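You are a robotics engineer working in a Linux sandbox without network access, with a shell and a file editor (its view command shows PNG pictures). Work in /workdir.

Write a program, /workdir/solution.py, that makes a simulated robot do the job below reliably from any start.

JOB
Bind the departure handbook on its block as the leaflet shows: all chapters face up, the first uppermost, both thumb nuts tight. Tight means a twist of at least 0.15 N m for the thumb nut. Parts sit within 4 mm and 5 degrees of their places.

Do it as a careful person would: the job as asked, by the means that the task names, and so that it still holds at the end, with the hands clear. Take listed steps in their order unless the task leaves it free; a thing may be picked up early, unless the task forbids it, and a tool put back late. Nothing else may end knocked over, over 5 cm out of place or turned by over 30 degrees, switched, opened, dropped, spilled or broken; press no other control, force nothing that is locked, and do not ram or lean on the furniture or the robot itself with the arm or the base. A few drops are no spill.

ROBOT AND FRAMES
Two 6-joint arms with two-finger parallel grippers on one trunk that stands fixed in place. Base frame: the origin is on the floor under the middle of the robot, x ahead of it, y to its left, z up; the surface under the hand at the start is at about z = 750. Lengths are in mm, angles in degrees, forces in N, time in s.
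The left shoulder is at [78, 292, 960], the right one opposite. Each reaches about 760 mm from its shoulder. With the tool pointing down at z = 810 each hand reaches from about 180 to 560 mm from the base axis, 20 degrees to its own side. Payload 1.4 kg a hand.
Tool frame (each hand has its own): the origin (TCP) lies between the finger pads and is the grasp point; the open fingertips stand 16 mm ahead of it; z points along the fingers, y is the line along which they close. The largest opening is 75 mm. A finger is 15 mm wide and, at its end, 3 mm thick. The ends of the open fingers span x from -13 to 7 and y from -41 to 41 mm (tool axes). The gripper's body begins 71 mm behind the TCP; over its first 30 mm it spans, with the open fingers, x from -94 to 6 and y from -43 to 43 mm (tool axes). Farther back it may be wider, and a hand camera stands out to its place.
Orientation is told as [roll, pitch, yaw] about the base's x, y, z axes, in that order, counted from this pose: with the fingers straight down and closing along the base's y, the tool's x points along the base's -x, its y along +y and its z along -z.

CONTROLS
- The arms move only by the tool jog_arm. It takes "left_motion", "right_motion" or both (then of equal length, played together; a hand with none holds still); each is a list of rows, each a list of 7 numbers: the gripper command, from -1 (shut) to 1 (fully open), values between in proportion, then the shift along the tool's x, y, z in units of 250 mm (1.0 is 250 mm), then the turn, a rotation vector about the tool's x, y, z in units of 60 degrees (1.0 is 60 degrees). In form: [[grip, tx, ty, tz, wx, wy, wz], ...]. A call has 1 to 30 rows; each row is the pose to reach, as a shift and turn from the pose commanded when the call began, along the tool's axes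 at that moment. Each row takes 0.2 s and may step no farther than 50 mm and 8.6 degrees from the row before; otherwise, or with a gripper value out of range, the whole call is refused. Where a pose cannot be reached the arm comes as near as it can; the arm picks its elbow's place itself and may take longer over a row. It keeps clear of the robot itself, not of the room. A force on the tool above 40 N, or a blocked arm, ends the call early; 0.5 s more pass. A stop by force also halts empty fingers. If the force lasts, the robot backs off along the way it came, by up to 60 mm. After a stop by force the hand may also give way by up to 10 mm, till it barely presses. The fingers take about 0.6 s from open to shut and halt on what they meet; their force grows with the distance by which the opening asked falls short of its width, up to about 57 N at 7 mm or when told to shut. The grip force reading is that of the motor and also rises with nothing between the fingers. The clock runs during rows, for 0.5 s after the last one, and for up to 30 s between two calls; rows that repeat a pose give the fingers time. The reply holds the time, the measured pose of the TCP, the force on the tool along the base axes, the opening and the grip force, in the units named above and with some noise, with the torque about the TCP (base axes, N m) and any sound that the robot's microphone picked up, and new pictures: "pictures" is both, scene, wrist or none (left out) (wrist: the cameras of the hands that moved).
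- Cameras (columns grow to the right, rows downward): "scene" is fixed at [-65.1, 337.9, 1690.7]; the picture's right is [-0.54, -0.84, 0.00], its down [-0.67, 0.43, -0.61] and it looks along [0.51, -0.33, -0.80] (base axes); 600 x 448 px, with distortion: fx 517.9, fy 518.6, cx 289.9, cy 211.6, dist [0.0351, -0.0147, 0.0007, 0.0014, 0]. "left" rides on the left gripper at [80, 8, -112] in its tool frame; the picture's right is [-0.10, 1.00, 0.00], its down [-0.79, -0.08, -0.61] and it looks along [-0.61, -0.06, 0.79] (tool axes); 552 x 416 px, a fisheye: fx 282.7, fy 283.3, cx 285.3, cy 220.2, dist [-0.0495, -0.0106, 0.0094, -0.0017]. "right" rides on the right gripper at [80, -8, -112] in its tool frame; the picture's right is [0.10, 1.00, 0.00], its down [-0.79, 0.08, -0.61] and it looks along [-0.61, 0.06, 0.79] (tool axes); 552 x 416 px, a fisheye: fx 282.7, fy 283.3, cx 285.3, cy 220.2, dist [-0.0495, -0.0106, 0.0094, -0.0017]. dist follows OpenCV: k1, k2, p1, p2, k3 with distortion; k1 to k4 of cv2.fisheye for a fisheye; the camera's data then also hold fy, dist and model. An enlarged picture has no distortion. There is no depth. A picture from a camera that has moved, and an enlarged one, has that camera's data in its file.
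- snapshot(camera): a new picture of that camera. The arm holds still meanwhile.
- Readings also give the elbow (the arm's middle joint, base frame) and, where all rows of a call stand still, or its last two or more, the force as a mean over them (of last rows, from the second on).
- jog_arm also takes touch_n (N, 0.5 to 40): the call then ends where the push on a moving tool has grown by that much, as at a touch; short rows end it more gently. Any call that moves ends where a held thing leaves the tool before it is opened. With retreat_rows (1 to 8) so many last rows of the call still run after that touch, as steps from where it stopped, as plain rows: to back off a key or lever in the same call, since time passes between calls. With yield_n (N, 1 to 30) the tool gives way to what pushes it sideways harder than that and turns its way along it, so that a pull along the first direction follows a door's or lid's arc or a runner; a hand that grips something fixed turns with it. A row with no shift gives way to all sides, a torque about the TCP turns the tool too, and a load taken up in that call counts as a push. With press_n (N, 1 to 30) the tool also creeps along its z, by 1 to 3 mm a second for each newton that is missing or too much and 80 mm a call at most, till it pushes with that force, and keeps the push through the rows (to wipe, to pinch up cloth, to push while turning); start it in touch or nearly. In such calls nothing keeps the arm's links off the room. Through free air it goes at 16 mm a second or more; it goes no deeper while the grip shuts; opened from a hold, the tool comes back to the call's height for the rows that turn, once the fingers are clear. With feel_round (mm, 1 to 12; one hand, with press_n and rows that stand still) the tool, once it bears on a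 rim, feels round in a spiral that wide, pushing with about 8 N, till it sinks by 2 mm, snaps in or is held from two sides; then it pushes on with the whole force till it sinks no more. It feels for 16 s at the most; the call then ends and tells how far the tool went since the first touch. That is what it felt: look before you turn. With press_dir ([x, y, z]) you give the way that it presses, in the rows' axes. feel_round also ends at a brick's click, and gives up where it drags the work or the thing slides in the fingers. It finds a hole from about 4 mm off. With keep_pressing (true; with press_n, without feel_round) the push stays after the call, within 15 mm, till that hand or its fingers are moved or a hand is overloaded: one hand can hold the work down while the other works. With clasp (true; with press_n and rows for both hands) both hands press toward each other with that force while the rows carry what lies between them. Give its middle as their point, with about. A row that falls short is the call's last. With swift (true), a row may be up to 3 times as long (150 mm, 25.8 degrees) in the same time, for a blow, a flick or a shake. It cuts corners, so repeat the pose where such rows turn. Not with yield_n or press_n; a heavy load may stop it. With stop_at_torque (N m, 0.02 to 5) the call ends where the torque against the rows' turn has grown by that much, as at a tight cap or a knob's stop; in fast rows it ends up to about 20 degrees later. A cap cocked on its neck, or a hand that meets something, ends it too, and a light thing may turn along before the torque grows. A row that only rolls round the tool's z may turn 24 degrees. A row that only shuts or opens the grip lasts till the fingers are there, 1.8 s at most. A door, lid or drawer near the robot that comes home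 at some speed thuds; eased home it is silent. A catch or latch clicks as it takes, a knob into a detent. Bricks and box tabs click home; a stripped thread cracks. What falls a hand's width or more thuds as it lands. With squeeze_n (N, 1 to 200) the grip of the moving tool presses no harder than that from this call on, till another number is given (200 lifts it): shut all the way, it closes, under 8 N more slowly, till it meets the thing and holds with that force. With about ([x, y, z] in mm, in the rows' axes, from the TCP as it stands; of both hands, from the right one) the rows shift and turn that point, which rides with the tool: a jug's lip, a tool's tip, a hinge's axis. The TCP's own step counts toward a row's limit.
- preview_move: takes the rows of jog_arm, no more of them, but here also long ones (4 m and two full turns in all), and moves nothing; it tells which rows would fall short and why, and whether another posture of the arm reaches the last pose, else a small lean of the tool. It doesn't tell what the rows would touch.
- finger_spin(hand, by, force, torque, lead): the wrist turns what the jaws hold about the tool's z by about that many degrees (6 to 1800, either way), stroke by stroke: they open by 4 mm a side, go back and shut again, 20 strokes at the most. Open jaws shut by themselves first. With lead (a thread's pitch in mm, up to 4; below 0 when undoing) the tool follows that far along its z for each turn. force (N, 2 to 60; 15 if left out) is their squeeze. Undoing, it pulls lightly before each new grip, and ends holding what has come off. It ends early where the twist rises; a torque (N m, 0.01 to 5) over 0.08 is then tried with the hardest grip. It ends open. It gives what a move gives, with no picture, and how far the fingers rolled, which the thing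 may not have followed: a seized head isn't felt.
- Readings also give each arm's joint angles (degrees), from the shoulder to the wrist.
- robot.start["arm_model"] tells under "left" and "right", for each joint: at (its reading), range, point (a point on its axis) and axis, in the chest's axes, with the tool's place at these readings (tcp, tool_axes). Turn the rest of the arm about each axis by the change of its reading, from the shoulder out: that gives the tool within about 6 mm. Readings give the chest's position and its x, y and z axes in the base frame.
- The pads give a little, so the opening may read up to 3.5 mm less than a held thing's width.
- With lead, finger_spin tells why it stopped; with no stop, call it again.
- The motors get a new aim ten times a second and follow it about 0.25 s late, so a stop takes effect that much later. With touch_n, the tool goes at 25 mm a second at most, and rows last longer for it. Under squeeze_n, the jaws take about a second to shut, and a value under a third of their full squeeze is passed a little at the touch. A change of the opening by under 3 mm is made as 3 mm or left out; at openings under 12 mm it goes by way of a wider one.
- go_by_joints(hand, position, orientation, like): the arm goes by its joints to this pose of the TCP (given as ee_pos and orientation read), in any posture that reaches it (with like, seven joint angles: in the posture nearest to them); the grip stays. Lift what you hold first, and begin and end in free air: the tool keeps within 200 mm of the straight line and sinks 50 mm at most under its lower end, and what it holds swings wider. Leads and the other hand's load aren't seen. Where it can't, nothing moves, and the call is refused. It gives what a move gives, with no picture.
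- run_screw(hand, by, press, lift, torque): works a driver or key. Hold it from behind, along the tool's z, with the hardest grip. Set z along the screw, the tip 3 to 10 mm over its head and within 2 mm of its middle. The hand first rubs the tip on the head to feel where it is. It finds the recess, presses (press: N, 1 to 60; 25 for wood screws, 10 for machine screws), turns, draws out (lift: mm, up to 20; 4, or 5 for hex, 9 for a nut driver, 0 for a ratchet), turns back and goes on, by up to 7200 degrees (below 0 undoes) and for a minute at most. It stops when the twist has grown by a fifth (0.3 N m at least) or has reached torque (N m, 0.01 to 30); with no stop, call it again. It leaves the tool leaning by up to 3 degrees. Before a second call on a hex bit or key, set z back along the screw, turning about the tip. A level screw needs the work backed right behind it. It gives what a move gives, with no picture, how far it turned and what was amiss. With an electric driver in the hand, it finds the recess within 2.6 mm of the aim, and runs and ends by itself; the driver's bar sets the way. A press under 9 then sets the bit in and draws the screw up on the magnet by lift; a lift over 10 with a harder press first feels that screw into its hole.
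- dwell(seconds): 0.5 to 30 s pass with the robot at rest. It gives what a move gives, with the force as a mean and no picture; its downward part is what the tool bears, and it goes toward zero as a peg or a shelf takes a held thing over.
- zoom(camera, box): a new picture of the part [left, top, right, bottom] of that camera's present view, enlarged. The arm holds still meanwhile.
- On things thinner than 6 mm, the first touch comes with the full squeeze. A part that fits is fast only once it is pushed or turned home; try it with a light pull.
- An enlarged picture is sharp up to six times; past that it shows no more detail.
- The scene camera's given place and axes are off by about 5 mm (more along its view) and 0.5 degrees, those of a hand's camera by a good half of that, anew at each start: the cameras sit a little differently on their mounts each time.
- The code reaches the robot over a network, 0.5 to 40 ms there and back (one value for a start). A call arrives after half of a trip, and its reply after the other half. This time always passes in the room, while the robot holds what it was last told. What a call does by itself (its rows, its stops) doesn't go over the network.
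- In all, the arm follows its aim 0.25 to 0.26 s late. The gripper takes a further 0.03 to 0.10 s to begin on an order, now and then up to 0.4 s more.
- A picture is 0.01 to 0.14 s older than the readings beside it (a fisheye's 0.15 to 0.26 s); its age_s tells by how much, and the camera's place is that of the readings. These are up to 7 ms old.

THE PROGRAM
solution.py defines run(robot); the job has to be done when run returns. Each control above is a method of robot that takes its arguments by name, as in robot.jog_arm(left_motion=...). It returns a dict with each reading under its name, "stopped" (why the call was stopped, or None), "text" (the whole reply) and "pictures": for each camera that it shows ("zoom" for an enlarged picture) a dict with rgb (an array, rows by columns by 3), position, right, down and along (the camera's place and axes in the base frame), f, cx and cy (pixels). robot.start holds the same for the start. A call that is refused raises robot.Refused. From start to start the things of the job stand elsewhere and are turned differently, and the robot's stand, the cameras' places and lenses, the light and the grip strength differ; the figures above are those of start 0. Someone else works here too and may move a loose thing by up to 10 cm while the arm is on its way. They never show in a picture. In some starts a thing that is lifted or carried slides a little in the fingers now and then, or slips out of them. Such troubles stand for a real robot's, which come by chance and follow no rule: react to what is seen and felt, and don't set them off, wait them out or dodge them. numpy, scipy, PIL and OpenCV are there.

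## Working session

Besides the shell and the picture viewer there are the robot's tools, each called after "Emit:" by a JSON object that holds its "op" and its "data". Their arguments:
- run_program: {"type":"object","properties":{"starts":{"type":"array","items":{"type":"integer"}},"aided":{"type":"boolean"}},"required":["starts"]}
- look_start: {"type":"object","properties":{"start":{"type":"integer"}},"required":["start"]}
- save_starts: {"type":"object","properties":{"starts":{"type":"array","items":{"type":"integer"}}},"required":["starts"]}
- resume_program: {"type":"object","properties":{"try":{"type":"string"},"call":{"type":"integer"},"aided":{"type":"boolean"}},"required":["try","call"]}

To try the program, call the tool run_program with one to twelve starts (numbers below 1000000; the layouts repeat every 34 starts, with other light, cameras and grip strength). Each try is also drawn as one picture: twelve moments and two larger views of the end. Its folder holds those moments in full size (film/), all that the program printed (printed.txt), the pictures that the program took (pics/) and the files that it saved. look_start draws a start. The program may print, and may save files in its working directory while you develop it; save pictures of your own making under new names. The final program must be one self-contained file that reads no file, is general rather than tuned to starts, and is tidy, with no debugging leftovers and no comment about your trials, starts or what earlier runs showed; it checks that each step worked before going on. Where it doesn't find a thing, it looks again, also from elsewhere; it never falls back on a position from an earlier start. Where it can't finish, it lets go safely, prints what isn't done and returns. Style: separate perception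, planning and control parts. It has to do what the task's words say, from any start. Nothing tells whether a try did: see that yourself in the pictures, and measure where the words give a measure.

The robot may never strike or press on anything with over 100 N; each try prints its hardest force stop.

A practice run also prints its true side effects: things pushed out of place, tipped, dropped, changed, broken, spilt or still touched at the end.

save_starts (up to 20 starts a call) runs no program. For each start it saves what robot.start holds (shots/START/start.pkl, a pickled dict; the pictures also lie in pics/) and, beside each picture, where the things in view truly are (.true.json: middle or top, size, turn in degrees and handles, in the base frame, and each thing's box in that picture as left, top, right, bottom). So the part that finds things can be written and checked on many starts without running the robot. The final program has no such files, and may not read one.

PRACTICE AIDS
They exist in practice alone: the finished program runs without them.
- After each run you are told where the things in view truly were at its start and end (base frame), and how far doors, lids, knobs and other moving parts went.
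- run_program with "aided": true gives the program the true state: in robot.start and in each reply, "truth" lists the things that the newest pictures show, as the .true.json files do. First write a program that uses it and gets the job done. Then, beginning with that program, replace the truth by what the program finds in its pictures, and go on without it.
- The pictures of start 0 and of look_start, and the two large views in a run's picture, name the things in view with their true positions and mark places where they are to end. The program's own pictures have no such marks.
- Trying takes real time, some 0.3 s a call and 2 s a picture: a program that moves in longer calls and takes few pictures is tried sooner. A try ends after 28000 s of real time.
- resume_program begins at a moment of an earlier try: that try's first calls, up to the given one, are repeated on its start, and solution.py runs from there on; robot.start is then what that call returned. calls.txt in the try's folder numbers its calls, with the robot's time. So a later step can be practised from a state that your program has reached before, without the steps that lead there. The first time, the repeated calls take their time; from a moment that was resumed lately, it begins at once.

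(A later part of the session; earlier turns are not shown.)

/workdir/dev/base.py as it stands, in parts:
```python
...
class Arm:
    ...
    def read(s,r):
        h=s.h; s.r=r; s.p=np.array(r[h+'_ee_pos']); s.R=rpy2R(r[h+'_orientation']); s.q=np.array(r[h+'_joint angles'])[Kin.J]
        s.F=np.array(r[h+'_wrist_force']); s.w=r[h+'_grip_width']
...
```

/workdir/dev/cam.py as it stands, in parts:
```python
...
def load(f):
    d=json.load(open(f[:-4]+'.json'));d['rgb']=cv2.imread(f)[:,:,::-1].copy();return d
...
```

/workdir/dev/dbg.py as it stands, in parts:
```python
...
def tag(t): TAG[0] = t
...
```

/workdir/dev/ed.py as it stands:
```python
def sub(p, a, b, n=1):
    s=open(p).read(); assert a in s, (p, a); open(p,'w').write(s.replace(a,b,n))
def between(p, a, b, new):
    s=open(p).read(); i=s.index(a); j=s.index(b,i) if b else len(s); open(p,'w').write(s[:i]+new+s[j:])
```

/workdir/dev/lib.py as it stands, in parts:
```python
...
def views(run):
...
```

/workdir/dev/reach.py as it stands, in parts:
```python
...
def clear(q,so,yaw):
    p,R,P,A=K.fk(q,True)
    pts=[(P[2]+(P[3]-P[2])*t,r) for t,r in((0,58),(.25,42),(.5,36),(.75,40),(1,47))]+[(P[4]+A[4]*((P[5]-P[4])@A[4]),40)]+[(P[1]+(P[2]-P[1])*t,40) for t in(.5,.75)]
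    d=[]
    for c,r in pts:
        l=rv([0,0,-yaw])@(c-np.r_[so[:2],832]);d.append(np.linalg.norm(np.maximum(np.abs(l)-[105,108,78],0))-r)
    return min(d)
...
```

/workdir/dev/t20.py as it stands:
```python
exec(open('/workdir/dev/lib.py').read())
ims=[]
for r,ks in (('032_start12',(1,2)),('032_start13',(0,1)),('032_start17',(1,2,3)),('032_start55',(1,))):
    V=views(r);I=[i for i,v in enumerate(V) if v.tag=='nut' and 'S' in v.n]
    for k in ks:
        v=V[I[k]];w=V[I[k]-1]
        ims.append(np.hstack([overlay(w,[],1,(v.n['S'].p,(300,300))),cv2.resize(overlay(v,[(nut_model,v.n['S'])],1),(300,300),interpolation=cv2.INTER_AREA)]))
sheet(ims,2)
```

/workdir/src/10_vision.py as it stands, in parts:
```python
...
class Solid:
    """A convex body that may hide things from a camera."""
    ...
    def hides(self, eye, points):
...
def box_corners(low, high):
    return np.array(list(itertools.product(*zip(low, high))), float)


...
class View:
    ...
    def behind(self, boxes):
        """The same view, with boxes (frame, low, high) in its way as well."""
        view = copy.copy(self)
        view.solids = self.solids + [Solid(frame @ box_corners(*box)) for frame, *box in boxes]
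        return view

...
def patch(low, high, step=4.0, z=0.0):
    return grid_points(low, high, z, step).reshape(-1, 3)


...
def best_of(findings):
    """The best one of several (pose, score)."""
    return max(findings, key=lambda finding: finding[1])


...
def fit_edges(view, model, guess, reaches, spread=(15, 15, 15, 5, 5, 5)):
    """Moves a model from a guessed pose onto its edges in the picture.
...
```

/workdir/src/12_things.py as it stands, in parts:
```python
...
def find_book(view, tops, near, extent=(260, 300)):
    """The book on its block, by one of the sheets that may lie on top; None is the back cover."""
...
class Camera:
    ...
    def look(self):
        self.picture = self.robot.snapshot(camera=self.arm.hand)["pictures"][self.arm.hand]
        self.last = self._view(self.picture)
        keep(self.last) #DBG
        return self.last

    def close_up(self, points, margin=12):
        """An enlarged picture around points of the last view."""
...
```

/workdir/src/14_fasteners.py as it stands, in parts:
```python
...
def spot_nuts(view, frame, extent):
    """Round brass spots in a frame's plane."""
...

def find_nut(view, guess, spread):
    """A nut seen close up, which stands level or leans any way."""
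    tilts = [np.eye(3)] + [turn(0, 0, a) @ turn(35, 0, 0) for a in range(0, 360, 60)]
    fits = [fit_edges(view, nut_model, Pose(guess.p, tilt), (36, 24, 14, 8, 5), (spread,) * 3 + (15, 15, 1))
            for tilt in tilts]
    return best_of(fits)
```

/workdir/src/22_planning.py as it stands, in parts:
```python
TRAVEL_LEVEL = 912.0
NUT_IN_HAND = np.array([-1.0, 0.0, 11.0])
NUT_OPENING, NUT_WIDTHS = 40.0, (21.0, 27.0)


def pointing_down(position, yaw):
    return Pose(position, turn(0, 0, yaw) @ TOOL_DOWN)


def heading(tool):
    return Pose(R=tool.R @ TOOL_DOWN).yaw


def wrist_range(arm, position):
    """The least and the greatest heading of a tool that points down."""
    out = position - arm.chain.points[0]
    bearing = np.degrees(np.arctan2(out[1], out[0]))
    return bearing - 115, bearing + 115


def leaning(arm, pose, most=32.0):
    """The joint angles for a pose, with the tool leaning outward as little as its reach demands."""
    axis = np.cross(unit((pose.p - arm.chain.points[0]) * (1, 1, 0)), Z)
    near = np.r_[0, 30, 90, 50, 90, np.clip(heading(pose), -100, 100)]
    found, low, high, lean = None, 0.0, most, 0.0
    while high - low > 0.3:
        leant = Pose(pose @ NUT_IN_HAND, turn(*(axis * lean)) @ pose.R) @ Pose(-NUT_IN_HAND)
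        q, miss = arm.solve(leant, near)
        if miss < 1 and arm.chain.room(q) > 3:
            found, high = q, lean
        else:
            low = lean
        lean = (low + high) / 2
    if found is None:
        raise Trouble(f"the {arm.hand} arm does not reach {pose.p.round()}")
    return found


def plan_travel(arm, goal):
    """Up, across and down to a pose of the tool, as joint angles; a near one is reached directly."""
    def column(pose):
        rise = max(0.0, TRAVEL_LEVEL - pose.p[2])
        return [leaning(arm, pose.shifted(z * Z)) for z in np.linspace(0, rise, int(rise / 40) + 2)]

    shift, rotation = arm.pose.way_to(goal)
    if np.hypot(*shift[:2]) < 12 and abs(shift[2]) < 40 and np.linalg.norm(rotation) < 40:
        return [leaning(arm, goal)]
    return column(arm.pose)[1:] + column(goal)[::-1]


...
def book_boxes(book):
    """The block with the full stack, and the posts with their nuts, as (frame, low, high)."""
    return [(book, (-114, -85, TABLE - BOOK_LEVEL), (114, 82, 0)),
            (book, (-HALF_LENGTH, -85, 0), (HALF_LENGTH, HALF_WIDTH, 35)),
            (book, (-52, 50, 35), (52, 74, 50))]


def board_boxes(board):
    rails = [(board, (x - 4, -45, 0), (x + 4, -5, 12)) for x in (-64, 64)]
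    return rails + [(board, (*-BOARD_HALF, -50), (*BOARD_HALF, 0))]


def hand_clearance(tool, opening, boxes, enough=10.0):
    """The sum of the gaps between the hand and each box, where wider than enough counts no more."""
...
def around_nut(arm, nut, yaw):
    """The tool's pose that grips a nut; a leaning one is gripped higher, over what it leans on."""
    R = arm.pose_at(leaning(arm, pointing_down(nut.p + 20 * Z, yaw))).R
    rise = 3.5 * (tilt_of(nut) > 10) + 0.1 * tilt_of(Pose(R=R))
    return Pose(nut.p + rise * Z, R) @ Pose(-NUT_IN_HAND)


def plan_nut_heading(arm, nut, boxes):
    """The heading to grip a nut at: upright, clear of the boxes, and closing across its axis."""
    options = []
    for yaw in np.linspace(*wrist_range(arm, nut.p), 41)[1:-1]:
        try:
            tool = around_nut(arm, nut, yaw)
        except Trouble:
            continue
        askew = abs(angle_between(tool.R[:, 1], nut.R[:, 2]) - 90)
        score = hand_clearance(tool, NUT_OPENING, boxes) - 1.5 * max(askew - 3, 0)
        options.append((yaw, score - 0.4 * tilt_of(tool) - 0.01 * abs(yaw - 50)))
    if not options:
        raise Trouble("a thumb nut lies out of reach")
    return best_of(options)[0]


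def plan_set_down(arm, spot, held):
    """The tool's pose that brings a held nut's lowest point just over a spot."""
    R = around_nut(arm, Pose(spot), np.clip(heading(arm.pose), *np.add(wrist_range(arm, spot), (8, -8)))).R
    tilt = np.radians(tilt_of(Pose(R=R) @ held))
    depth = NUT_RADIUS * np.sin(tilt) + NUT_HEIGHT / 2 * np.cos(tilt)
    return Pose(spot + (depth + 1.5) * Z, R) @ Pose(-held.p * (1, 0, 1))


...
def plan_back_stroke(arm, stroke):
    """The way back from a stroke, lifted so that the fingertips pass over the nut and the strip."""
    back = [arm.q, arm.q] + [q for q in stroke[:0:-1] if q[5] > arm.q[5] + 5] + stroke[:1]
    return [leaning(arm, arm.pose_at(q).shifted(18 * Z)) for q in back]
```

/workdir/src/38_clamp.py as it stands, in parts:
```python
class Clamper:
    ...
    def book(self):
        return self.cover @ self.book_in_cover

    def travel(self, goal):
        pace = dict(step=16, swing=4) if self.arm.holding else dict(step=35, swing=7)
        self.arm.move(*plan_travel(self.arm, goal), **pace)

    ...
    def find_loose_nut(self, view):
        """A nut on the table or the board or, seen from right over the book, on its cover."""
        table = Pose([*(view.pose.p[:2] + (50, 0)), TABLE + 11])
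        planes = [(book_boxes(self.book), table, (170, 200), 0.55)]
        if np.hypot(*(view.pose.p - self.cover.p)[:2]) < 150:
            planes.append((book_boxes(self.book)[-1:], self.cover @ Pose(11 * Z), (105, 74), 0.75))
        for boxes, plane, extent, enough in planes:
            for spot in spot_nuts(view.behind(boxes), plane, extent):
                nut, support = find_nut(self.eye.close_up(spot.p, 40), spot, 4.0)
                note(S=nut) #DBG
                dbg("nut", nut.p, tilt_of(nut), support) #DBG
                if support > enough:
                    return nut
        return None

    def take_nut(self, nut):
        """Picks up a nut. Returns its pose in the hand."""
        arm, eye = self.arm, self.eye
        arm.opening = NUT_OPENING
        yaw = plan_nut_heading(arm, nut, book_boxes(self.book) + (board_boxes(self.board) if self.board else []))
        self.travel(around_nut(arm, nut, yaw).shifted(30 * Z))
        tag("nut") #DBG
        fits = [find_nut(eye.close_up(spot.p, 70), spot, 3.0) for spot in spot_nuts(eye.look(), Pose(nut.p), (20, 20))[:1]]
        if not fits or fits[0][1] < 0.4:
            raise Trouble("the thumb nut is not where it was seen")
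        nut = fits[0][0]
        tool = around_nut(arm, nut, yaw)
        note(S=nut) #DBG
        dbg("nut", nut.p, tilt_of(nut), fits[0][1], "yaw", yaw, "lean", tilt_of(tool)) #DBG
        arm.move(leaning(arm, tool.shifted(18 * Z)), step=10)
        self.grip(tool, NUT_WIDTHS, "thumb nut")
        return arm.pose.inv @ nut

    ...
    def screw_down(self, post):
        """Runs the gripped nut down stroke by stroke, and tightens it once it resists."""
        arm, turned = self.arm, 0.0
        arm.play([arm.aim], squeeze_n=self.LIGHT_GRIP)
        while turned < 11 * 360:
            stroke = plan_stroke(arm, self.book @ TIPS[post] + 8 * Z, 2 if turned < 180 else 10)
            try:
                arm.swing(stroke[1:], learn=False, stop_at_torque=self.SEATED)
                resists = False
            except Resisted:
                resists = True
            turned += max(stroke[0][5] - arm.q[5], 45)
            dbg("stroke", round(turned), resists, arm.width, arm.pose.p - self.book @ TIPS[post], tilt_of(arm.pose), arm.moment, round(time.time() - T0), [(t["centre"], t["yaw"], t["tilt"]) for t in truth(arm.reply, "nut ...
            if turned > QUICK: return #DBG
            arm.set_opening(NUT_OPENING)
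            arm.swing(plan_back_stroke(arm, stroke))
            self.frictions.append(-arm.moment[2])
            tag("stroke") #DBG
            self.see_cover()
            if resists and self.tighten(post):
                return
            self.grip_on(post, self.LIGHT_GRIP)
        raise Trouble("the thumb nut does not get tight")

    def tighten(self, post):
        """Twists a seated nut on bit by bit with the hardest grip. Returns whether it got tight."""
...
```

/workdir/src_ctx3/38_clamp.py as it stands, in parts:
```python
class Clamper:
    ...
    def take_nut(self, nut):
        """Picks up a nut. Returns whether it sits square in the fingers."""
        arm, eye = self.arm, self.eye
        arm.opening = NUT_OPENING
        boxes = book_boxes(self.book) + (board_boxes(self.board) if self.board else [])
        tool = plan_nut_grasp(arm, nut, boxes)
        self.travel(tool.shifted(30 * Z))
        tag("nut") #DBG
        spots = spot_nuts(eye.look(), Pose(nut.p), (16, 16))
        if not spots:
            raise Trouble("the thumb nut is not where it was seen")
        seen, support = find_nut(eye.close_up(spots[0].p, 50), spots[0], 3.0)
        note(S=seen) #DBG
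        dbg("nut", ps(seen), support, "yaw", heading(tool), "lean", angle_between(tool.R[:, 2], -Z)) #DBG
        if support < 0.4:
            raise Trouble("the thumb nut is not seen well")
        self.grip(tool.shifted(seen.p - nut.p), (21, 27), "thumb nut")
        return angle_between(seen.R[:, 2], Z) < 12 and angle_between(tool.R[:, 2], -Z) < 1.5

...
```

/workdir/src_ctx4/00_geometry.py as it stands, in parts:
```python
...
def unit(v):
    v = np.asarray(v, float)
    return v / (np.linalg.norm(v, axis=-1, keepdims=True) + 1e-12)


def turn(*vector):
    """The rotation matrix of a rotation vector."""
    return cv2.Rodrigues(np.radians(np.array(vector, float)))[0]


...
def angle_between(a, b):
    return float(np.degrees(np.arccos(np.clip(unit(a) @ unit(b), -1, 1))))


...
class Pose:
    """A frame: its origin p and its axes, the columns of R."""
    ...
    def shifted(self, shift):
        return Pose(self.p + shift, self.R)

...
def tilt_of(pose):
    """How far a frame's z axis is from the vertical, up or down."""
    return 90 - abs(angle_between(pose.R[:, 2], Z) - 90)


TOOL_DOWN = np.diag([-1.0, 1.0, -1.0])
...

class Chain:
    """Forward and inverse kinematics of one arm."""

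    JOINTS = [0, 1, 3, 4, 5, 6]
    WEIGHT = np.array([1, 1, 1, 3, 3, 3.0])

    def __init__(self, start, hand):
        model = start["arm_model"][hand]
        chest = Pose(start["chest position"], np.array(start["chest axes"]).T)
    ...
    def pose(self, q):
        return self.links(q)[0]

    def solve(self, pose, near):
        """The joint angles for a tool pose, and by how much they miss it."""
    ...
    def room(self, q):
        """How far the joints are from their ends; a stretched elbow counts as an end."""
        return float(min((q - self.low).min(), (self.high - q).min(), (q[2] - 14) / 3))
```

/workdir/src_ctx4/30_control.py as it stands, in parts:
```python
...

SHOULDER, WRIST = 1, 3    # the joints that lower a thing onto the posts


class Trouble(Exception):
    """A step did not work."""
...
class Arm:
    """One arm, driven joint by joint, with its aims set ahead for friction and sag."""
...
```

```bash
cd /workdir && cat > dev/t22.py <<'E'
exec(open('/workdir/dev/lib.py').read())
def things(n):
    d={}
    for c in ('scene','left','right'):
        j=json.load(open(f'shots/{n}/pics/000_{c}.true.json'))
        for t in (j if isinstance(j,list) else j['things']): d[t['name']]=t
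    return d
print(json.dumps(list(things(21).values()))[:2500])
E
python3 dev/t22.py; cat dev/t21.py
```

```text
[{"name": "daily life chapter", "centre": [482.0, -243.0, 835.0], "size": [159.0, 210.0, 4.0], "yaw": 125.0, "tilt": 90, "foot_top_z": [756.0, 915.0], "box": [414, 176, 458, 277]}, {"name": "enrolment chapter", "centre": [496.0, -124.0, 835.0], "size": [159.0, 210.0, 4.0], "yaw": 114.0, "tilt": 90, "foot_top_z": [756.0, 915.0], "box": [448, 193, 507, 311]}, {"name": "insurance chapter", "centre": [475.0, -302.0, 835.0], "size": [159.0, 210.0, 4.0], "yaw": 100.0, "tilt": 90, "foot_top_z": [756.0, 915.0], "box": [343, 164, 421, 297]}, {"name": "bank chapter", "centre": [489.0, -183.0, 835.0], "size": [159.0, 210.0, 4.0], "yaw": 83.0, "tilt": 90, "foot_top_z": [756.0, 915.0], "box": [437, 185, 485, 299]}, {"name": "housing chapter", "centre": [499.0, -94.0, 835.0], "size": [159.0, 210.0, 4.0], "yaw": 67.0, "tilt": 90, "foot_top_z": [756.0, 915.0], "box": [443, 197, 517, 327]}, {"name": "flight chapter", "centre": [478.0, -273.0, 835.0], "size": [159.0, 210.0, 4.0], "yaw": 53.0, "tilt": 90, "foot_top_z": [756.0, 915.0], "box": [400, 170, 440, 266]}, {"name": "visa chapter", "centre": [492.0, -153.0, 835.0], "size": [159.0, 210.0, 4.0], "yaw": 42.0, "tilt": 90, "foot_top_z": [756.0, 915.0], "box": [447, 189, 497, 303]}, {"name": "front cover", "centre": [485.0, -213.0, 830.0], "size": [148.0, 210.0, 3.0], "yaw": 83.0, "tilt": 90, "foot_top_z": [756.0, 904.0], "box": [428, 181, 472, 287]}, {"name": "clamping strip", "centre": [548.0, 373.0, 772.0], "size": [18.0, 190.0, 4.0], "yaw": -89.0, "tilt": 0, "foot_top_z": [770.0, 774.0]}, {"name": "thumb nut", "centre": [620.0, 468.0, 757.0], "size": [25.0, 25.0, 14.0], "yaw": -60.0, "tilt": 0, "foot_top_z": [750.0, 764.0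], "box": [542, 271, 549, 279]}, {"name": "fastener board", "centre": [548.0, 398.0, 760.0], "size": [110.0, 200.0, 20.0], "yaw": -89.0, "tilt": 0, "foot_top_z": [750.0, 770.0], "box": [538, 242, 567, 281]}, {"name": "back cover", "centre": [508.0, 219.0, 835.0], "size": [148.0, 210.0, 50.0], "yaw": -90.0, "tilt": 0, "foot_top_z": [810.0, 859.0], "box": [501, 230, 569, 300]}, {"name": "chapter sorter", "centre": [487.0, -198.0, 778.0], "size": [250.0, 230.0, 56.0], "yaw": -97.0, "tilt": 0, "foot_top_z": [750.0, 806.0], "box": [333, 153, 487, 269]}, {"name": "binding block", "centre": [508.0, 220.0, 782.0], "size": [164.0, 228.0, 63.0], "yaw": -90.0, "tilt": 0, "foot_top_z": [750.0, 813.0], "box": [492, 210, 572, 299]}]
exec(open('/workdir/dev/lib.py').read())
P=pickle.load(open('runs/032_start55/plays.pkl','rb'))
ch=Chain(pickle.load(open('shots/21/start.pkl','rb')),'left')
print(ch.low,ch.high)
n=0
for i,(h,a,q,k) in enumerate(P):
    if q[2]<32 and n<22: n+=1;print(i,len(a),'aim',a[-1],'min3',a[:,2].min().round(1),'q',q,'lag',(a[-1]-q)[1:4])
```

```bash
cd /workdir && cat > dev/fake.py <<'E'
exec(open('/workdir/dev/lib.py').read())
def things(n):
    d={}
    for c in ('scene','left','right'):
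        j=json.load(open(f'/workdir/shots/{n}/pics/000_{c}.true.json'))
        for t in (j if isinstance(j,list) else j['things']): d[(t['name'],tuple(t['centre']))]=t
    return list(d.values())
def named(n,name): return [t for t in things(n) if name in t['name']]
def fake_arm(n,hand='left'):
    a=Arm.__new__(Arm);a.hand=hand;a.chain=Chain(pickle.load(open(f'/workdir/shots/{n}/start.pkl','rb')),hand);a.slant=np.eye(3);a.q=a.chain.home.copy();a.reading=a.chain.pose(a.q);return a
E
cat > dev/t22.py <<'E'
exec(open('/workdir/dev/fake.py').read())
def need(arm,pose,j3):
    axis=np.cross(unit((pose.p-arm.chain.points[0])*(1,1,0)),Z);near=np.r_[0,30,90,50,90,np.clip(heading(pose),-100,100)]
    for lean in range(0,50):
        l=Pose(pose@NUT_IN_HAND,turn(*(axis*lean))@pose.R)@Pose(-NUT_IN_HAND);q,m=arm.solve(l,near)
        if m<1 and arm.chain.room(q)>3 and q[2]>j3:return lean,int(q[2])
for n in range(34):
    a=fake_arm(n);b=named(n,'back cover')[0]['centre'];tip=np.array([b[0]+40,b[1]+62,859.])
    lo,hi=wrist_range(a,tip)
    s=f"{n} tip {tip[:2]} "+str([need(a,pointing_down(tip+h*Z,y)@Pose(-NUT_IN_HAND),23) for y,h in ((hi-4,40),(hi-4,0),(hi-60,0),(hi-115,0))])
    s+=' strip '+str(need(a,Pose([b[0],b[1]+62,880],turn(0,-8,0)@TOOL_DOWN),23))
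    for t in named(n,'nut'):
        p=np.array(t['centre']);lo,hi=wrist_range(a,p);P=pointing_down(p+20*Z,hi-6)
        s+=f" nut {p[:2]} {need(a,P,23)} {need(a,P,42)}"
    if b[0]>470 or max([t['centre'][0] for t in named(n,'nut')]+[0])>540:print(s)
E
python3 dev/t22.py
```

```text
0 tip [498. 331.] [(0, 73), (0, 79), (0, 62), (0, 53)] strip (0, 84) nut [512. 486.] (0, 67) (0, 67) nut [564. 477.] (0, 37) (2, 45)
1 tip [498. 281.] [(0, 73), (0, 80), (0, 63), (0, 53)] strip (0, 84) nut [531. 429.] (0, 67) (0, 67) nut [563. 478.] (0, 38) (1, 42)
6 tip [498. 131.] [(0, 59), (0, 67), (0, 43), (1, 30)] strip (0, 71) nut [401. 270.] (0, 117) (0, 117) nut [571. 310.] (0, 55) (0, 55)
10 tip [498. 131.] [(0, 59), (0, 67), (0, 44), (1, 30)] strip (0, 71) nut [546. 297.] (0, 68) (0, 68) nut [403. 330.] (0, 117) (0, 117)
13 tip [498. 181.] [(0, 67), (0, 74), (0, 54), (0, 42)] strip (0, 78) nut [551. 323.] (0, 66) (0, 66) nut [518. 378.] (0, 78) (0, 78)
14 tip [498. 281.] [(0, 73), (0, 80), (0, 63), (0, 53)] strip (0, 84) nut [516. 469.] (0, 68) (0, 68) nut [555. 341.] (0, 63) (0, 63)
18 tip [548. 231.] [(0, 45), (0, 55), (2, 27), (6, 27)] strip (0, 61) nut [453. 350.] (0, 102) (0, 102) nut [605. 416.] (4, 29) (7, 44)
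21 tip [548. 281.] [(0, 48), (0, 57), (2, 33), (5, 27)] strip (0, 63) nut [448. 426.] (0, 98) (0, 98) nut [620. 468.] (10, 30) (13, 44)
23 tip [498. 231.] [(0, 71), (0, 78), (0, 60), (0, 50)] strip (0, 82) nut [432. 373.] (0, 107) (0, 107) nut [546. 417.] (0, 61) (0, 61)
25 tip [498. 181.] [(0, 67), (0, 74), (0, 54), (0, 42)] strip (0, 78) nut [483. 364.] (0, 91) (0, 91) nut [572. 362.] (0, 52) (0, 52)
26 tip [498. 281.] [(0, 73), (0, 80), (0, 63), (0, 53)] strip (0, 84) nut [498. 340.] (0, 88) (0, 88) nut [548. 457.] (0, 54) (0, 54)
29 tip [498. 231.] [(0, 71), (0, 78), (0, 60), (0, 50)] strip (0, 82) nut [568. 291.] (0, 57) (0, 57) nut [419. 424.] (0, 107) (0, 107)
31 tip [548. 281.] [(0, 48), (0, 57), (2, 33), (5, 27)] strip (0, 63) nut [471. 342.] (0, 97) (0, 97) nut [424. 342.] (0, 111) (0, 111)
32 tip [498. 231.] [(0, 71), (0, 78), (0, 60), (0, 50)] strip (0, 82) nut [386. 385.] (0, 119) (0, 119) nut [563. 419.] (0, 51) (0, 51)
33 tip [548. 181.] [(1, 41), (0, 49), (4, 26), (8, 26)] strip (0, 55) nut [549. 332.] (0, 66) (0, 66) nut [623. 367.] (6, 29) (9, 44)
```

```bash
cd /workdir && cp -r src src_ctx5 && cat > dev/t23.py <<'E'
exec(open('/workdir/dev/lib.py').read())
import os
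n=0
for d in sorted(glob.glob('runs/03[02]_*')):
    r=os.path.basename(d)
    if not os.path.exists(d+'/views.pkl'):continue
    V=views(r);c=collections.Counter(v.tag for v in V if v.model is None and 'S' in v.n)
    print(r,dict(c))
E
python3 dev/t23.py; grep -E "^(nut|DROPPED nut|TROUBLE|held|spots)" runs/032_start17/log.txt | cut -c1-220 | tail -32
```

```text
030_start36 {'arrive': 6, 'round': 2, 'nut': 2}
030_start37 {'arrive': 5, 'round': 2, 'nut': 2}
030_start38 {'arrive': 6, 'round': 2, 'nut': 3}
030_start41 {'arrive': 5, 'round': 2, 'nut': 2}
030_start43 {'arrive': 6, 'round': 3, 'nut': 2}
030_start48 {'arrive': 6, 'down': 5, 'round': 2, 'nut': 2}
030_start49 {}
030_start52 {'arrive': 5, 'round': 2, 'nut': 4}
030_start55 {}
030_start66 {}
030_start69 {'arrive': 6, 'round': 2, 'nut': 2}
030_start95 {'arrive': 8, 'round': 4, 'nut': 3}
032_start12 {'round': 4, 'nut': 5}
032_start13 {'round': 4, 'nut': 4}
032_start17 {'round': 4, 'nut': 4}
032_start52 {'round': 4, 'nut': 5}
032_start55 {'round': 4, 'nut': 5}
spots [(array([406., 392., 761.]), 0.94), (array([328., 520., 761.]), 0.61), (array([538., 516., 761.]), 0.31), (array([540., 406., 761.]), 0.31)]
nut [405.67 394.14 763.39] 1.37 0.97
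spots [(array([408., 390., 763.]), 0.93), (array([386., 414., 763.]), 0.12), (array([386., 374., 763.]), -0.12), (array([412., 412., 763.]), -0.14)]
nut [409.22 392.21 758.66] 0.99 0.91 yaw 72.75 lean 0.0
DROPPED nut 51 [([327.0, 517.0, 765.0], 141.0, 0), ([388.0, 383.0, 757.0], 154.0, 180)]
spots [(array([384., 385., 761.]), 0.96), (array([328., 521., 761.]), 0.61), (array([536., 403., 761.]), 0.31), (array([536., 513., 761.]), 0.31)]
nut [383.16 388.29 764.99] 0.99 0.94
spots [(array([387., 384., 765.]), 0.93), (array([363., 408., 765.]), 0.16), (array([363., 368., 765.]), -0.08), (array([387., 406., 765.]), -0.14)]
nut [386.52 384.47 764.25] 29.53 0.78 yaw 72.8 lean 0.0
TROUBLE the fingers missed the thumb nut
spots [(array([377., 388., 761.]), 0.96), (array([329., 522., 761.]), 0.6), (array([537., 512., 761.]), 0.32), (array([537., 404., 761.]), 0.31)]
nut [376.74 387.78 765.84] 29.86 1.0
spots [(array([379., 388., 766.]), 0.92), (array([397., 408., 766.]), 0.03), (array([357., 368., 766.]), -0.06), (array([397., 368., 766.]), -0.12)]
nut [378.9 392.09 764.8 ] 56.21 0.69 yaw 101.76 lean 0.0
TROUBLE the fingers missed the thumb nut
spots [(array([377., 386., 761.]), 0.96), (array([329., 520., 761.]), 0.68), (array([535., 518., 761.]), 0.32), (array([537., 408., 761.]), 0.31)]
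nut [376.64 385.57 765.79] 31.31 1.0
spots [(array([379., 388., 766.]), 0.87), (array([357., 366., 766.]), -0.02), (array([397., 366., 766.]), -0.07), (array([357., 402., 766.]), -0.1)]
nut [379.56 386.57 762.13] 1.6 0.63 yaw 101.39 lean 0.0
DROPPED nut 46 [([327.0, 517.0, 765.0], 141.0, 0), ([343.0, 398.0, 757.0], -43.0, 0)]
```

```bash
cd /workdir && python3 dev/t20.py; for s in 12 13 17 52 55; do echo "# $s"; grep -E "^(nut .*yaw|DROPPED nut|TROUBLE)" runs/032_start$s/log.txt | cut -c1-150; done
```

```text
# 12
nut [468.15 471.39 767. ] 2.2 0.95 yaw 39.89 lean 0.0
DROPPED nut 48 [([379.0, 465.0, 765.0], 90.0, 0), ([481.0, 478.0, 762.0], -9.0, 88)]
nut [376.64 480.39 756.34] 30.72 0.53 yaw 113.99 lean 0.0
TROUBLE the fingers missed the thumb nut
nut [389.11 471.24 755.24] 31.97 0.5 yaw 106.1 lean 0.0
nut [487.09 424.73 766.66] 1.84 0.85 yaw 40.8 lean 0.0
DROPPED nut 51 [([487.0, 419.0, 765.0], 108.0, 0), ([481.0, 478.0, 762.0], -9.0, 88)]
nut [487.65 423.28 768.32] 1.71 0.95 yaw 96.22 lean 0.0
DROPPED nut 109 [([487.0, 419.0, 765.0], 106.0, 0), ([481.0, 478.0, 762.0], -9.0, 88)]
# 13
nut [517.99 380.35 758.65] 1.91 0.99 yaw 90.14 lean 0.0
DROPPED nut 76 [([551.0, 323.0, 765.0], -21.0, 0), ([521.0, 390.0, 757.0], 120.0, 180)]
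nut [520.55 392.48 760.17] 1.77 0.94 yaw 62.56 lean 0.0
DROPPED nut 81 [([551.0, 323.0, 765.0], -21.0, 0), ([524.0, 406.0, 757.0], -56.0, 0)]
nut [523.67 408.56 758.6 ] 2.05 0.98 yaw 47.15 lean 0.0
DROPPED nut 44 [([551.0, 323.0, 765.0], -21.0, 0), ([491.0, 396.0, 757.0], -10.0, 0)]
nut [489.96 399.1 758.69] 1.96 0.99 yaw 52.64 lean 0.0
DROPPED nut 85 [([551.0, 323.0, 765.0], -21.0, 0), ([489.0, 404.0, 762.0], -131.0, 86)]
# 17
nut [409.22 392.21 758.66] 0.99 0.91 yaw 72.75 lean 0.0
DROPPED nut 51 [([327.0, 517.0, 765.0], 141.0, 0), ([388.0, 383.0, 757.0], 154.0, 180)]
nut [386.52 384.47 764.25] 29.53 0.78 yaw 72.8 lean 0.0
TROUBLE the fingers missed the thumb nut
nut [378.9 392.09 764.8 ] 56.21 0.69 yaw 101.76 lean 0.0
TROUBLE the fingers missed the thumb nut
nut [379.56 386.57 762.13] 1.6 0.63 yaw 101.39 lean 0.0
DROPPED nut 46 [([327.0, 517.0, 765.0], 141.0, 0), ([343.0, 398.0, 757.0], -43.0, 0)]
# 52
nut [453.56 350.21 764.1 ] 22.72 1.0 yaw 29.91 lean 0.0
nut [544.16 392.24 766.1 ] 3.28 0.96 yaw 56.68 lean 1.25
DROPPED nut 53 [([546.0, 392.0, 765.0], -45.0, 0), ([605.0, 416.0, 765.0], 24.0, 0)]
nut [549.3 391.62 766.47] 2.75 0.93 yaw 68.01 lean 1.0
DROPPED nut 46 [([553.0, 392.0, 765.0], -43.0, 0), ([605.0, 416.0, 765.0], 24.0, 0)]
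nut [555.74 391.88 765.48] 2.49 0.9 yaw 79.43 lean 0.75
DROPPED nut 50 [([550.0, 391.0, 765.0], -43.0, 0), ([605.0, 416.0, 765.0], 24.0, 0)]
nut [552.62 391.02 766.34] 2.72 0.94 yaw 73.63 lean 1.0
DROPPED nut 85 [([555.0, 393.0, 765.0], -42.0, 0), ([605.0, 416.0, 765.0], 24.0, 0)]
# 55
nut [444.87 427.27 766.66] 0.6 0.89 yaw 29.84 lean 0.0
DROPPED nut 79 [([449.0, 424.0, 765.0], -139.0, 0), ([620.0, 468.0, 757.0], -60.0, 0)]
nut [626.98 465.5 766.09] 1.48 0.91 yaw -93.09 lean 9.0
TROUBLE the fingers missed the thumb nut
nut [445.2 426.23 766.54] 0.99 0.95 yaw 35.43 lean 0.0
DROPPED nut 91 [([431.0, 439.0, 762.0], -26.0, 86), ([622.0, 468.0, 757.0], -60.0, 0)]
nut [628.91 466.31 766.39] 1.2 0.86 yaw -93.12 lean 9.5
nut [526.92 430.51 765.8 ] 1.12 0.94 yaw 48.92 lean 0.0
DROPPED nut 83 [([431.0, 439.0, 762.0], -26.0, 86), ([553.0, 420.0, 765.0], -70.0, 0)]
```

View /workdir/out/a.png

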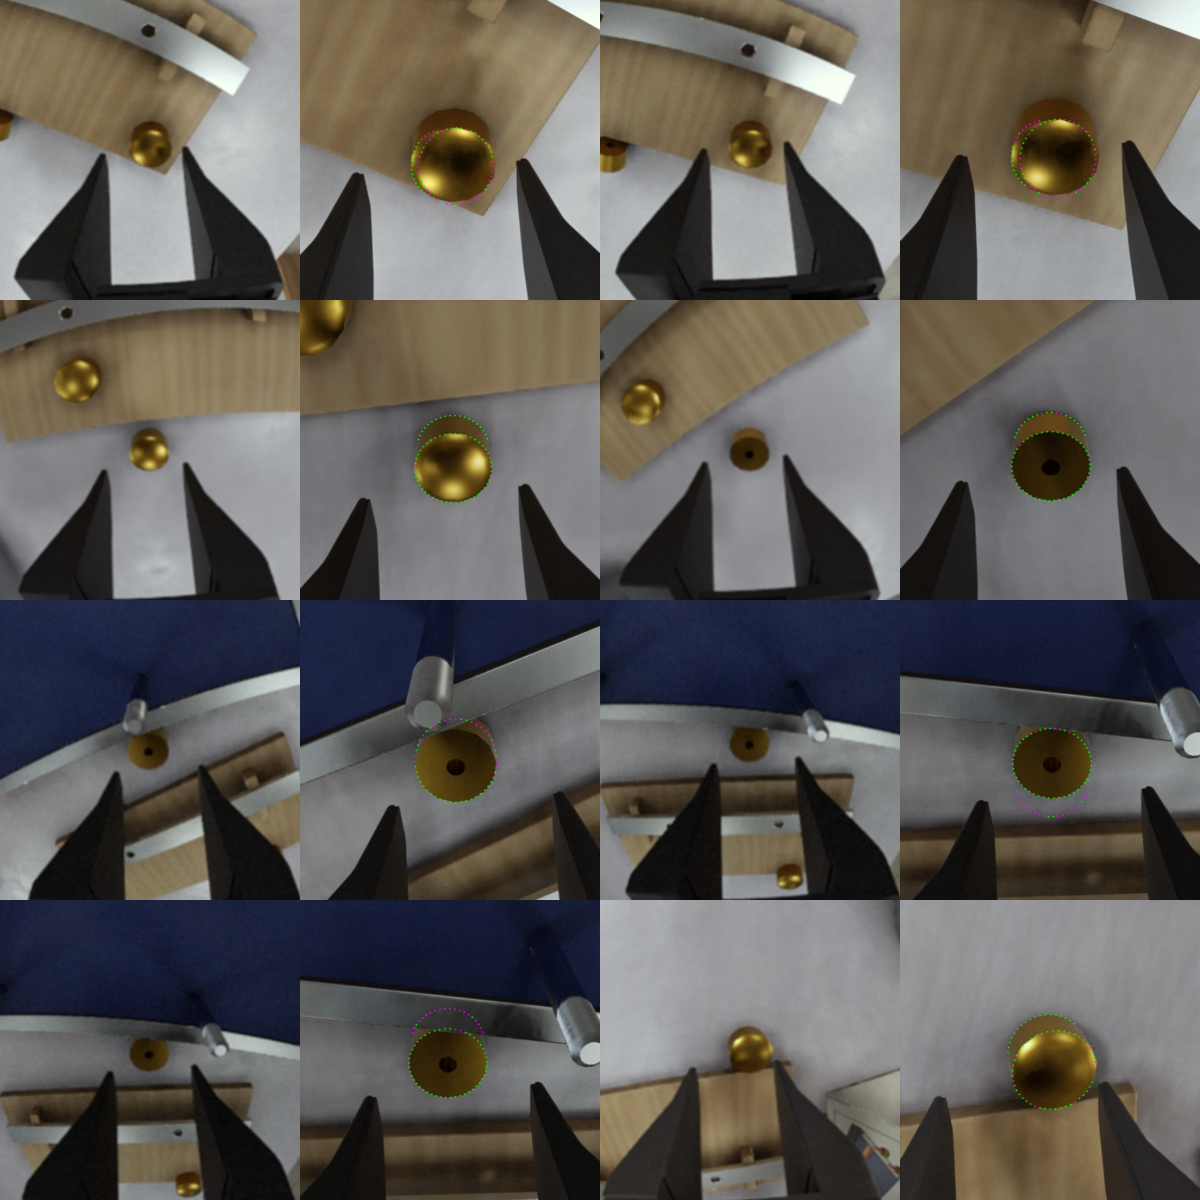

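```bash
cd /workdir && cat > /tmp/p.py <<'E'
exec(open('dev/ed.py').read())
between('src/14_fasteners.py','def find_nut(view','','''def find_nut(view, guess, spread):
    """A nut seen close up, which stands level or, if that fits clearly better, leans any way."""
    ray, spread = unit(guess.p - view.pose.p), (spread,) * 3 + (15, 15, 1)

    def fit(tilts):
        return best_of(fit_edges(view, nut_model, Pose(guess.p + shift, tilt), (36, 24, 14, 8, 5), spread)
                       for tilt in tilts for shift in (0 * Z, -5 * Z, 10 * ray, -10 * ray))

    level = fit([np.eye(3)])
    if level[1] > 0.92:
        return level
    leant = fit([turn(0, 0, a) @ turn(35, 0, 0) for a in range(0, 360, 60)])
    return leant if leant[1] > level[1] + 0.06 else level


''')
between('src/22_planning.py','def leaning(','def plan_travel','''def leaning(arm, pose, most=32.0):
    """The joint angles for a pose, with the tool leaning outward as little as keeps the elbow bent."""
    axis = np.cross(unit((pose.p - arm.chain.points[0]) * (1, 1, 0)), Z)
    near = np.r_[0, 30, 90, 50, 90, np.clip(heading(pose), -100, 100)]
    found, low, high, lean = None, 0.0, most, 0.0
    while high - low > 0.3:
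        leant = Pose(pose @ NUT_IN_HAND, turn(*(axis * lean)) @ pose.R) @ Pose(-NUT_IN_HAND)
        q, miss = arm.solve(leant, near)
        reached = miss < 1 and arm.chain.room(q) > 3
        found = q if reached else found
        low, high = (low, lean) if reached and q[ELBOW] > WELL_BENT else (lean, high)
        lean = (low + high) / 2
    if found is None:
        raise Trouble(f"the {arm.hand} arm does not reach {pose.p.round()}")
    return found


''')
sub('src/22_planning.py','''        if miss < 1 and arm.chain.room(q) > 3:
            return grasp''','''        if miss < 1 and arm.chain.room(q) > 3 and q[ELBOW] > WELL_BENT:
            return grasp''')
sub('src/22_planning.py','TRAVEL_LEVEL = 912.0\n','TRAVEL_LEVEL = 912.0\nWELL_BENT = 40.0    # an elbow that is straighter follows its aim badly\n')
sub('src/30_control.py','SHOULDER, WRIST = 1, 3    # the joints that lower a thing onto the posts\n\n\n','')
sub('src/00_geometry.py','class Chain:','SHOULDER, ELBOW, WRIST, ROLL = 1, 2, 3, 5\n\n\nclass Chain:')
sub('src/00_geometry.py','(q[2] - 14)','(q[ELBOW] - 14)')
sub('src/22_planning.py','if q[5] > arm.q[5] + 5','if q[ROLL] > arm.q[ROLL] + 5')
sub('src/38_clamp.py','stroke[0][5] - arm.q[5]','stroke[0][ROLL] - arm.q[ROLL]')
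E
python3 /tmp/p.py; cat > dev/t23.py <<'E'
exec(open('/workdir/dev/lib.py').read())
import os
for d in sorted(glob.glob('runs/03[02]_*')):
    r=os.path.basename(d)
    V=views(r);cover=None;out=[]
    for i,v in enumerate(V):
        if 'book' in v.n:book=v.n['book']
        if v.tag=='station' and r.startswith('032'):book,_=find_book(v,[None],v.pose.p[:2]-(0,100),(100,100));book=Pose(book.p,turn(0,0,book.yaw))
        if v.tag=='nut' and 'S' in v.n:
            w=V[i-1].behind(book_boxes(book));old=v.n['S']
            import io,contextlib
            with contextlib.redirect_stdout(io.StringIO()):sp=spot_nuts(w,Pose([*old.p[:2],763]),(20,20))
            if not sp:out.append('nospot');continue
            t=time.time();nut,s=find_nut(v.behind(book_boxes(book)),sp[0],3.0)
            out.append(f"d{np.linalg.norm(nut.p-old.p):.1f} t{tilt_of(old):.0f}>{tilt_of(nut):.0f} s{s:.2f} {time.time()-t:.1f}s")
    if out:print(r,' | '.join(out))
E
python3 dev/t23.py
```

```text
030_start36 d2.2 t2>1 s1.00 0.1s | d0.0 t1>1 s0.95 0.1s
030_start37 d0.3 t2>1 s0.94 0.1s | d0.2 t2>2 s0.95 0.1s
030_start38 d0.3 t1>1 s0.94 0.1s | d0.1 t36>36 s0.83 0.7s | d0.1 t1>1 s0.92 0.1s
030_start41 d0.2 t1>0 s0.94 0.1s | d0.0 t1>1 s1.00 0.1s
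030_start43 d0.2 t1>1 s0.95 0.1s | d0.1 t1>1 s0.95 0.1s
030_start48 d0.2 t2>2 s0.92 0.1s | d0.1 t2>2 s0.92 0.1s
030_start52 d0.6 t28>24 s0.98 0.1s | d0.7 t2>1 s0.91 0.7s | d0.2 t1>1 s0.95 0.1s | d1.3 t1>1 s0.96 0.1s
030_start69 d0.4 t1>1 s0.94 0.1s | d0.7 t2>2 s0.91 0.7s
030_start95 d0.2 t2>2 s0.98 0.1s | d1.2 t1>2 s0.88 0.7s | d0.2 t2>2 s0.97 0.1s
032_start12 d0.3 t2>2 s0.97 0.1s | d16.1 t31>2 s0.91 0.7s | d16.3 t32>2 s0.86 0.7s | d0.6 t2>2 s0.89 0.6s | d0.7 t2>2 s0.89 0.5s
032_start13 d0.0 t2>2 s0.97 0.1s | d0.5 t2>2 s0.94 0.1s | d0.1 t2>2 s0.97 0.1s | d0.1 t2>2 s0.99 0.1s
032_start17 d2.4 t1>3 s1.00 0.1s | nospot | nospot | nospot
032_start52 d0.2 t23>23 s0.96 0.1s | d0.1 t3>3 s0.96 0.1s | d0.9 t3>3 s0.85 0.7s | d0.3 t2>2 s0.88 0.7s | d1.4 t3>3 s0.91 0.7s
032_start55 d0.2 t1>0 s0.92 0.1s | d0.3 t1>2 s0.92 0.1s | d0.2 t1>1 s0.95 0.1s | d1.0 t1>1 s0.94 0.1s | d0.0 t1>1 s0.94 0.1s
```

```bash
cd /workdir && cat > /tmp/p.py <<'E'
exec(open('dev/ed.py').read())
between('src/14_fasteners.py','def find_nut(view','','''def find_nut(view, guess, spread):
    """A nut seen close up. A pose that leans, or lies farther from the guess, must fit clearly better."""
    ray, spread = unit(guess.p - view.pose.p), (spread,) * 3 + (15, 15, 1)
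    tilts = [np.eye(3)] + [turn(0, 0, a) @ turn(35, 0, 0) for a in range(0, 360, 60)]
    found = guess, 0.0
    for tilt, shift in itertools.product(tilts, (0 * Z, -5 * Z, 10 * ray, -10 * ray)):
        fit = fit_edges(view, nut_model, Pose(guess.p + shift, tilt), (36, 24, 14, 8, 5), spread)
        found = fit if fit[1] > found[1] + 0.05 else found
        if found[1] > 0.93:
            break
    return found


''')
between('src/22_planning.py','def plan_nut_heading','def plan_set_down','''def plan_nut_heading(camera, nut, boxes):
    """The heading to grip a nut at: upright, clear of the boxes, in view, and across its axis."""
    arm, options = camera.arm, []
    solids = [Solid(frame @ box_corners(*box)) for frame, *box in boxes]
    around = nut.p + patch((-16, -16), (16, 16))
    for yaw in np.linspace(*wrist_range(arm, nut.p), 41)[1:-1]:
        try:
            tool = around_nut(arm, nut, yaw)
        except Trouble:
            continue
        eye = tool.shifted(NUT_HOVER * Z) @ camera.place.p
        hidden = np.any([solid.hides(eye, around + 3 * Z) for solid in solids], 0).mean()
        askew = abs(angle_between(tool.R[:, 1], nut.R[:, 2]) - 90)
        score = hand_clearance(tool, NUT_OPENING, boxes) - 1.5 * max(askew - 3, 0) - 15 * hidden
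        options.append((yaw, score - 0.4 * tilt_of(tool) - 0.01 * abs(yaw - 50)))
        HEAD.append((round(yaw), round(hand_clearance(tool, NUT_OPENING, boxes), 1), round(askew), round(hidden, 2), round(tilt_of(tool)))) #DBG
    if not options:
        raise Trouble("a thumb nut lies out of reach")
    return best_of(options)[0]


''')
sub('src/22_planning.py','NUT_OPENING, NUT_WIDTHS = 40.0, (21.0, 27.0)\n','NUT_HOVER, NUT_OPENING, NUT_WIDTHS = 30.0, 40.0, (21.0, 27.0)\nHEAD = [] #DBG\n')
between('src/38_clamp.py','        yaw = plan_nut_heading(','        tool = around_nut(arm, nut, yaw)\n','''        boxes = book_boxes(self.book)
        yaw = plan_nut_heading(eye, nut, boxes + (board_boxes(self.board) if self.board else []))
        self.travel(around_nut(arm, nut, yaw).shifted(NUT_HOVER * Z))
        tag("nut") #DBG
        spots = spot_nuts(eye.look(), Pose(nut.p), (20, 20))
        fits = [find_nut(eye.close_up(spot.p, 70).behind(boxes), spot, 3.0) for spot in spots[:1]]
        if not fits or fits[0][1] < 0.65:
            raise Trouble("the thumb nut is not where it was seen")
        nut = fits[0][0]
''')
sub('src/38_clamp.py','find_nut(self.eye.close_up(spot.p, 40), spot, 4.0)','find_nut(self.eye.close_up(spot.p, 40).behind(boxes), spot, 4.0)')
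sub('src/38_clamp.py','if resists and self.tighten(post):','if (resists or turned > 7 * 360) and self.tighten(post):')
E
python3 /tmp/p.py; cat > dev/t24.py <<'E'
exec(open('/workdir/dev/fake.py').read())
import types
for n in (2,9,14,15,17,24,26,27,29,30,31):
    a=fake_arm(n);cam=types.SimpleNamespace(arm=a,place=Pose([80,8,-112]))
    b=named(n,'back cover')[0]['centre'];book=Pose([b[0],b[1],813]);bd=named(n,'board')[0];board=Pose([*bd['centre'][:2],758],turn(0,0,bd['yaw']+90))
    for t in named(n,'nut'):
        if t['centre'][1]-b[1]<140:
            HEAD.clear();y=plan_nut_heading(cam,Pose(t['centre']),book_boxes(book)+board_boxes(board))
            print(n,np.array(t['centre'])-book.p,t['tilt'],[h for h in HEAD if h[0]==round(y)],'best clear',max(HEAD,key=lambda h:h[1]))
E
python3 dev/t24.py; grep -h "^stroke [0-9]" runs/030_start{36,95,52}/log.txt | awk '{printf "%s%s ", $2, ($3=="True"?"*":"")} END{print ""}'
```

```text
2 [ 34. 122. -56.] 0 [(58, np.float64(44.8), 0, np.float64(0.11), 0)] best clear (81, np.float64(55.0), 0, np.float64(1.0), 0)
9 [-102.  122.  -56.] 0 [(67, np.float64(43.9), 0, np.float64(0.0), 0)] best clear (90, np.float64(44.3), 0, np.float64(0.2), 0)
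214 428 642 855 1069 1283 1497 1711 1925 2006* 217 434 652 869 1086 1303 1521 1738 1955 2172 218 263* 215 430 645 861 1075 1290 1505 1720 1935 45* 218 435 653 871 1089 1307 1525 1743 1961 2179 45* 218 437 655 873 1091 1309 1527 1746 1963 2085* 45 91 136 181 401 621 841 1061 1281 1501 1720 1940 2160 2205* Traceback (most recent call last):
  File "/workdir/dev/t24.py", line 5, in <module>
    b=named(n,'back cover')[0]['centre'];book=Pose([b[0],b[1],813]);bd=named(n,'board')[0];board=Pose([*bd['centre'][:2],758],turn(0,0,bd['yaw']+90))
                                                                       ~~~~~~~~~~~~~~~~^^^
IndexError: list index out of range
```

```bash
cd /workdir && grep -h "^nut.*yaw" runs/030_start{36,43,48,95}/log.txt; cat > dev/t24.py <<'E'
exec(open('/workdir/dev/fake.py').read())
import types
for n in range(34):
    a=fake_arm(n);cam=types.SimpleNamespace(arm=a,place=Pose([80,8,-112]))
    if not named(n,'board'):print(n,'no board');continue
    b=named(n,'back cover')[0]['centre'];book=Pose([b[0],b[1],813]);bd=named(n,'board')[0];board=Pose([*bd['centre'][:2],758],turn(0,0,bd['yaw']+90))
    for t in named(n,'nut'):
        if t['centre'][1]-b[1]<140:
            boxes=book_boxes(book)+board_boxes(board);nut=Pose(t['centre'])
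            HEAD.clear();y=plan_nut_heading(cam,nut,boxes)
            f=lambda h:(h[0],float(h[3]),[round(hand_clearance(around_nut(a,nut,h[0]),40,[x])) for x in boxes])
            print(n,np.array(t['centre'])-book.p,t['tilt'],[f(h) for h in HEAD if h[0]==round(y)],'best clear',f(max(HEAD,key=lambda h:h[1])))
            if n==2:print([f(h) for h in HEAD][::2])
E
python3 dev/t24.py
```

```text
nut [440. 338.7 759.09] 1.96 0.95 yaw 75.73 lean 0.0
nut [304.15 405.17 758.47] 1.29 0.95 yaw 17.91 lean 0.0
nut [382.73 512.61 759.08] 1.05 0.95 yaw 50.85 lean 0.0
nut [302.49 288.64 757.93] 1.23 0.97 yaw 61.43 lean 0.0
nut [554.87 339.18 759.6 ] 2.01 0.94 yaw 114.24 lean 0.0
nut [515.48 474.1 768.56] 1.97 0.94 yaw 49.53 lean 0.0
nut [341.01 341.32 766.43] 1.71 1.0 yaw 67.29 lean 0.0
nut [337.48 339.46 766.65] 1.39 0.86 yaw 61.53 lean 0.0
nut [249.11 227.78 758.94] 1.9 0.97 yaw 52.1 lean 0.0
2 [ 34. 122. -56.] 0 [(58, 0.11, [7, 10, 5, 10, 10, 3])] best clear (81, 1.0, [10, 10, 5, 10, 10, 10])
[(-103, 0.0, [-19, -17, -4, 10, 10, 10]), (-92, 0.0, [-19, -17, -4, 10, 10, 10]), (-80, 0.0, [-19, -17, -4, 10, 10, 10]), (-69, 0.0, [-19, -17, -4, 10, 10, 10]), (-57, 0.0, [-19, -17, -3, 10, 10, 9]), (-46, 0.0, [-19, -17, -4, 10, 10, 7]), (-34, 0.0, [-19, -17, -4, 10, 10, 6]), (-23, 0.0, [-16, -17, -4, 10, 10, 6]), (-11, 0.0, [-8, -17, -4, 10, 10, 7]), (0, 0.0, [-4, -8, -4, 10, 10, 4]), (12, 0.0, [-4, -9, -4, 10, 10, 2]), (23, 0.0, [-4, -7, -4, 10, 10, 2]), (35, 0.0, [-1, -3, 5, 10, 10, 2]), (46, 0.0, [1, 3, 5, 10, 10, 2]), (58, 0.11, [7, 10, 5, 10, 10, 3]), (69, 0.67, [10, 10, 5, 10, 10, 6]), (81, 1.0, [10, 10, 5, 10, 10, 10]), (92, 1.0, [10, 10, 5, 10, 10, 6]), (104, 1.0, [10, 10, 5, 10, 10, 2]), (115, 0.62, [10, 10, 5, 10, 10, 2])]
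9 [-102.  122.  -56.] 0 [(67, 0.0, [10, 10, 10, 2, 10, 2])] best clear (90, 0.2, [10, 10, 10, 3, 10, 1])
11 [ 50. 132. -51.] 23 [(62, 0.0, [10, 10, 10, 10, 10, -4])] best clear (62, 0.0, [10, 10, 10, 10, 10, -4])
14 no board
15 [ 26. 122. -56.] 0 [(64, 0.44, [10, 10, 5, 10, 10, 5])] best clear (76, 0.89, [10, 10, 5, 10, 10, 10])
17 [  2. 122. -56.] 0 [(61, 0.33, [9, 10, 5, 10, 10, 2])] best clear (101, 1.0, [10, 10, 5, 10, 10, 6])
18 no board
24 [-20. 125. -56.] 0 [(55, 0.0, [9, 10, 5, 10, 10, 6])] best clear (78, 0.67, [10, 10, 5, 10, 10, 10])
26 [ 40. 121. -56.] 0 [(63, 0.44, [10, 10, 5, 10, 10, 10])] best clear (68, 0.78, [10, 10, 5, 10, 10, 10])
27 [-88. 124. -56.] 0 [(80, 0.17, [10, 10, 10, 10, 10, 6])] best clear (85, 0.33, [10, 10, 10, 9, 10, 8])
29 [110. 122. -56.] 0 [(102, 0.0, [10, 10, 10, 10, 10, 10])] best clear (79, 0.33, [10, 10, 10, 10, 10, 10])
30 [-102.  120.  -56.] 0 [(63, 0.0, [9, 10, 10, 3, 10, 3])] best clear (92, 0.31, [10, 10, 10, 5, 10, 2])
30 [ 60. 127. -51.] 26 [(92, 0.06, [10, 10, 10, 10, 10, -4])] best clear (81, 0.3, [10, 10, 10, 10, 10, -4])
31 no board
```

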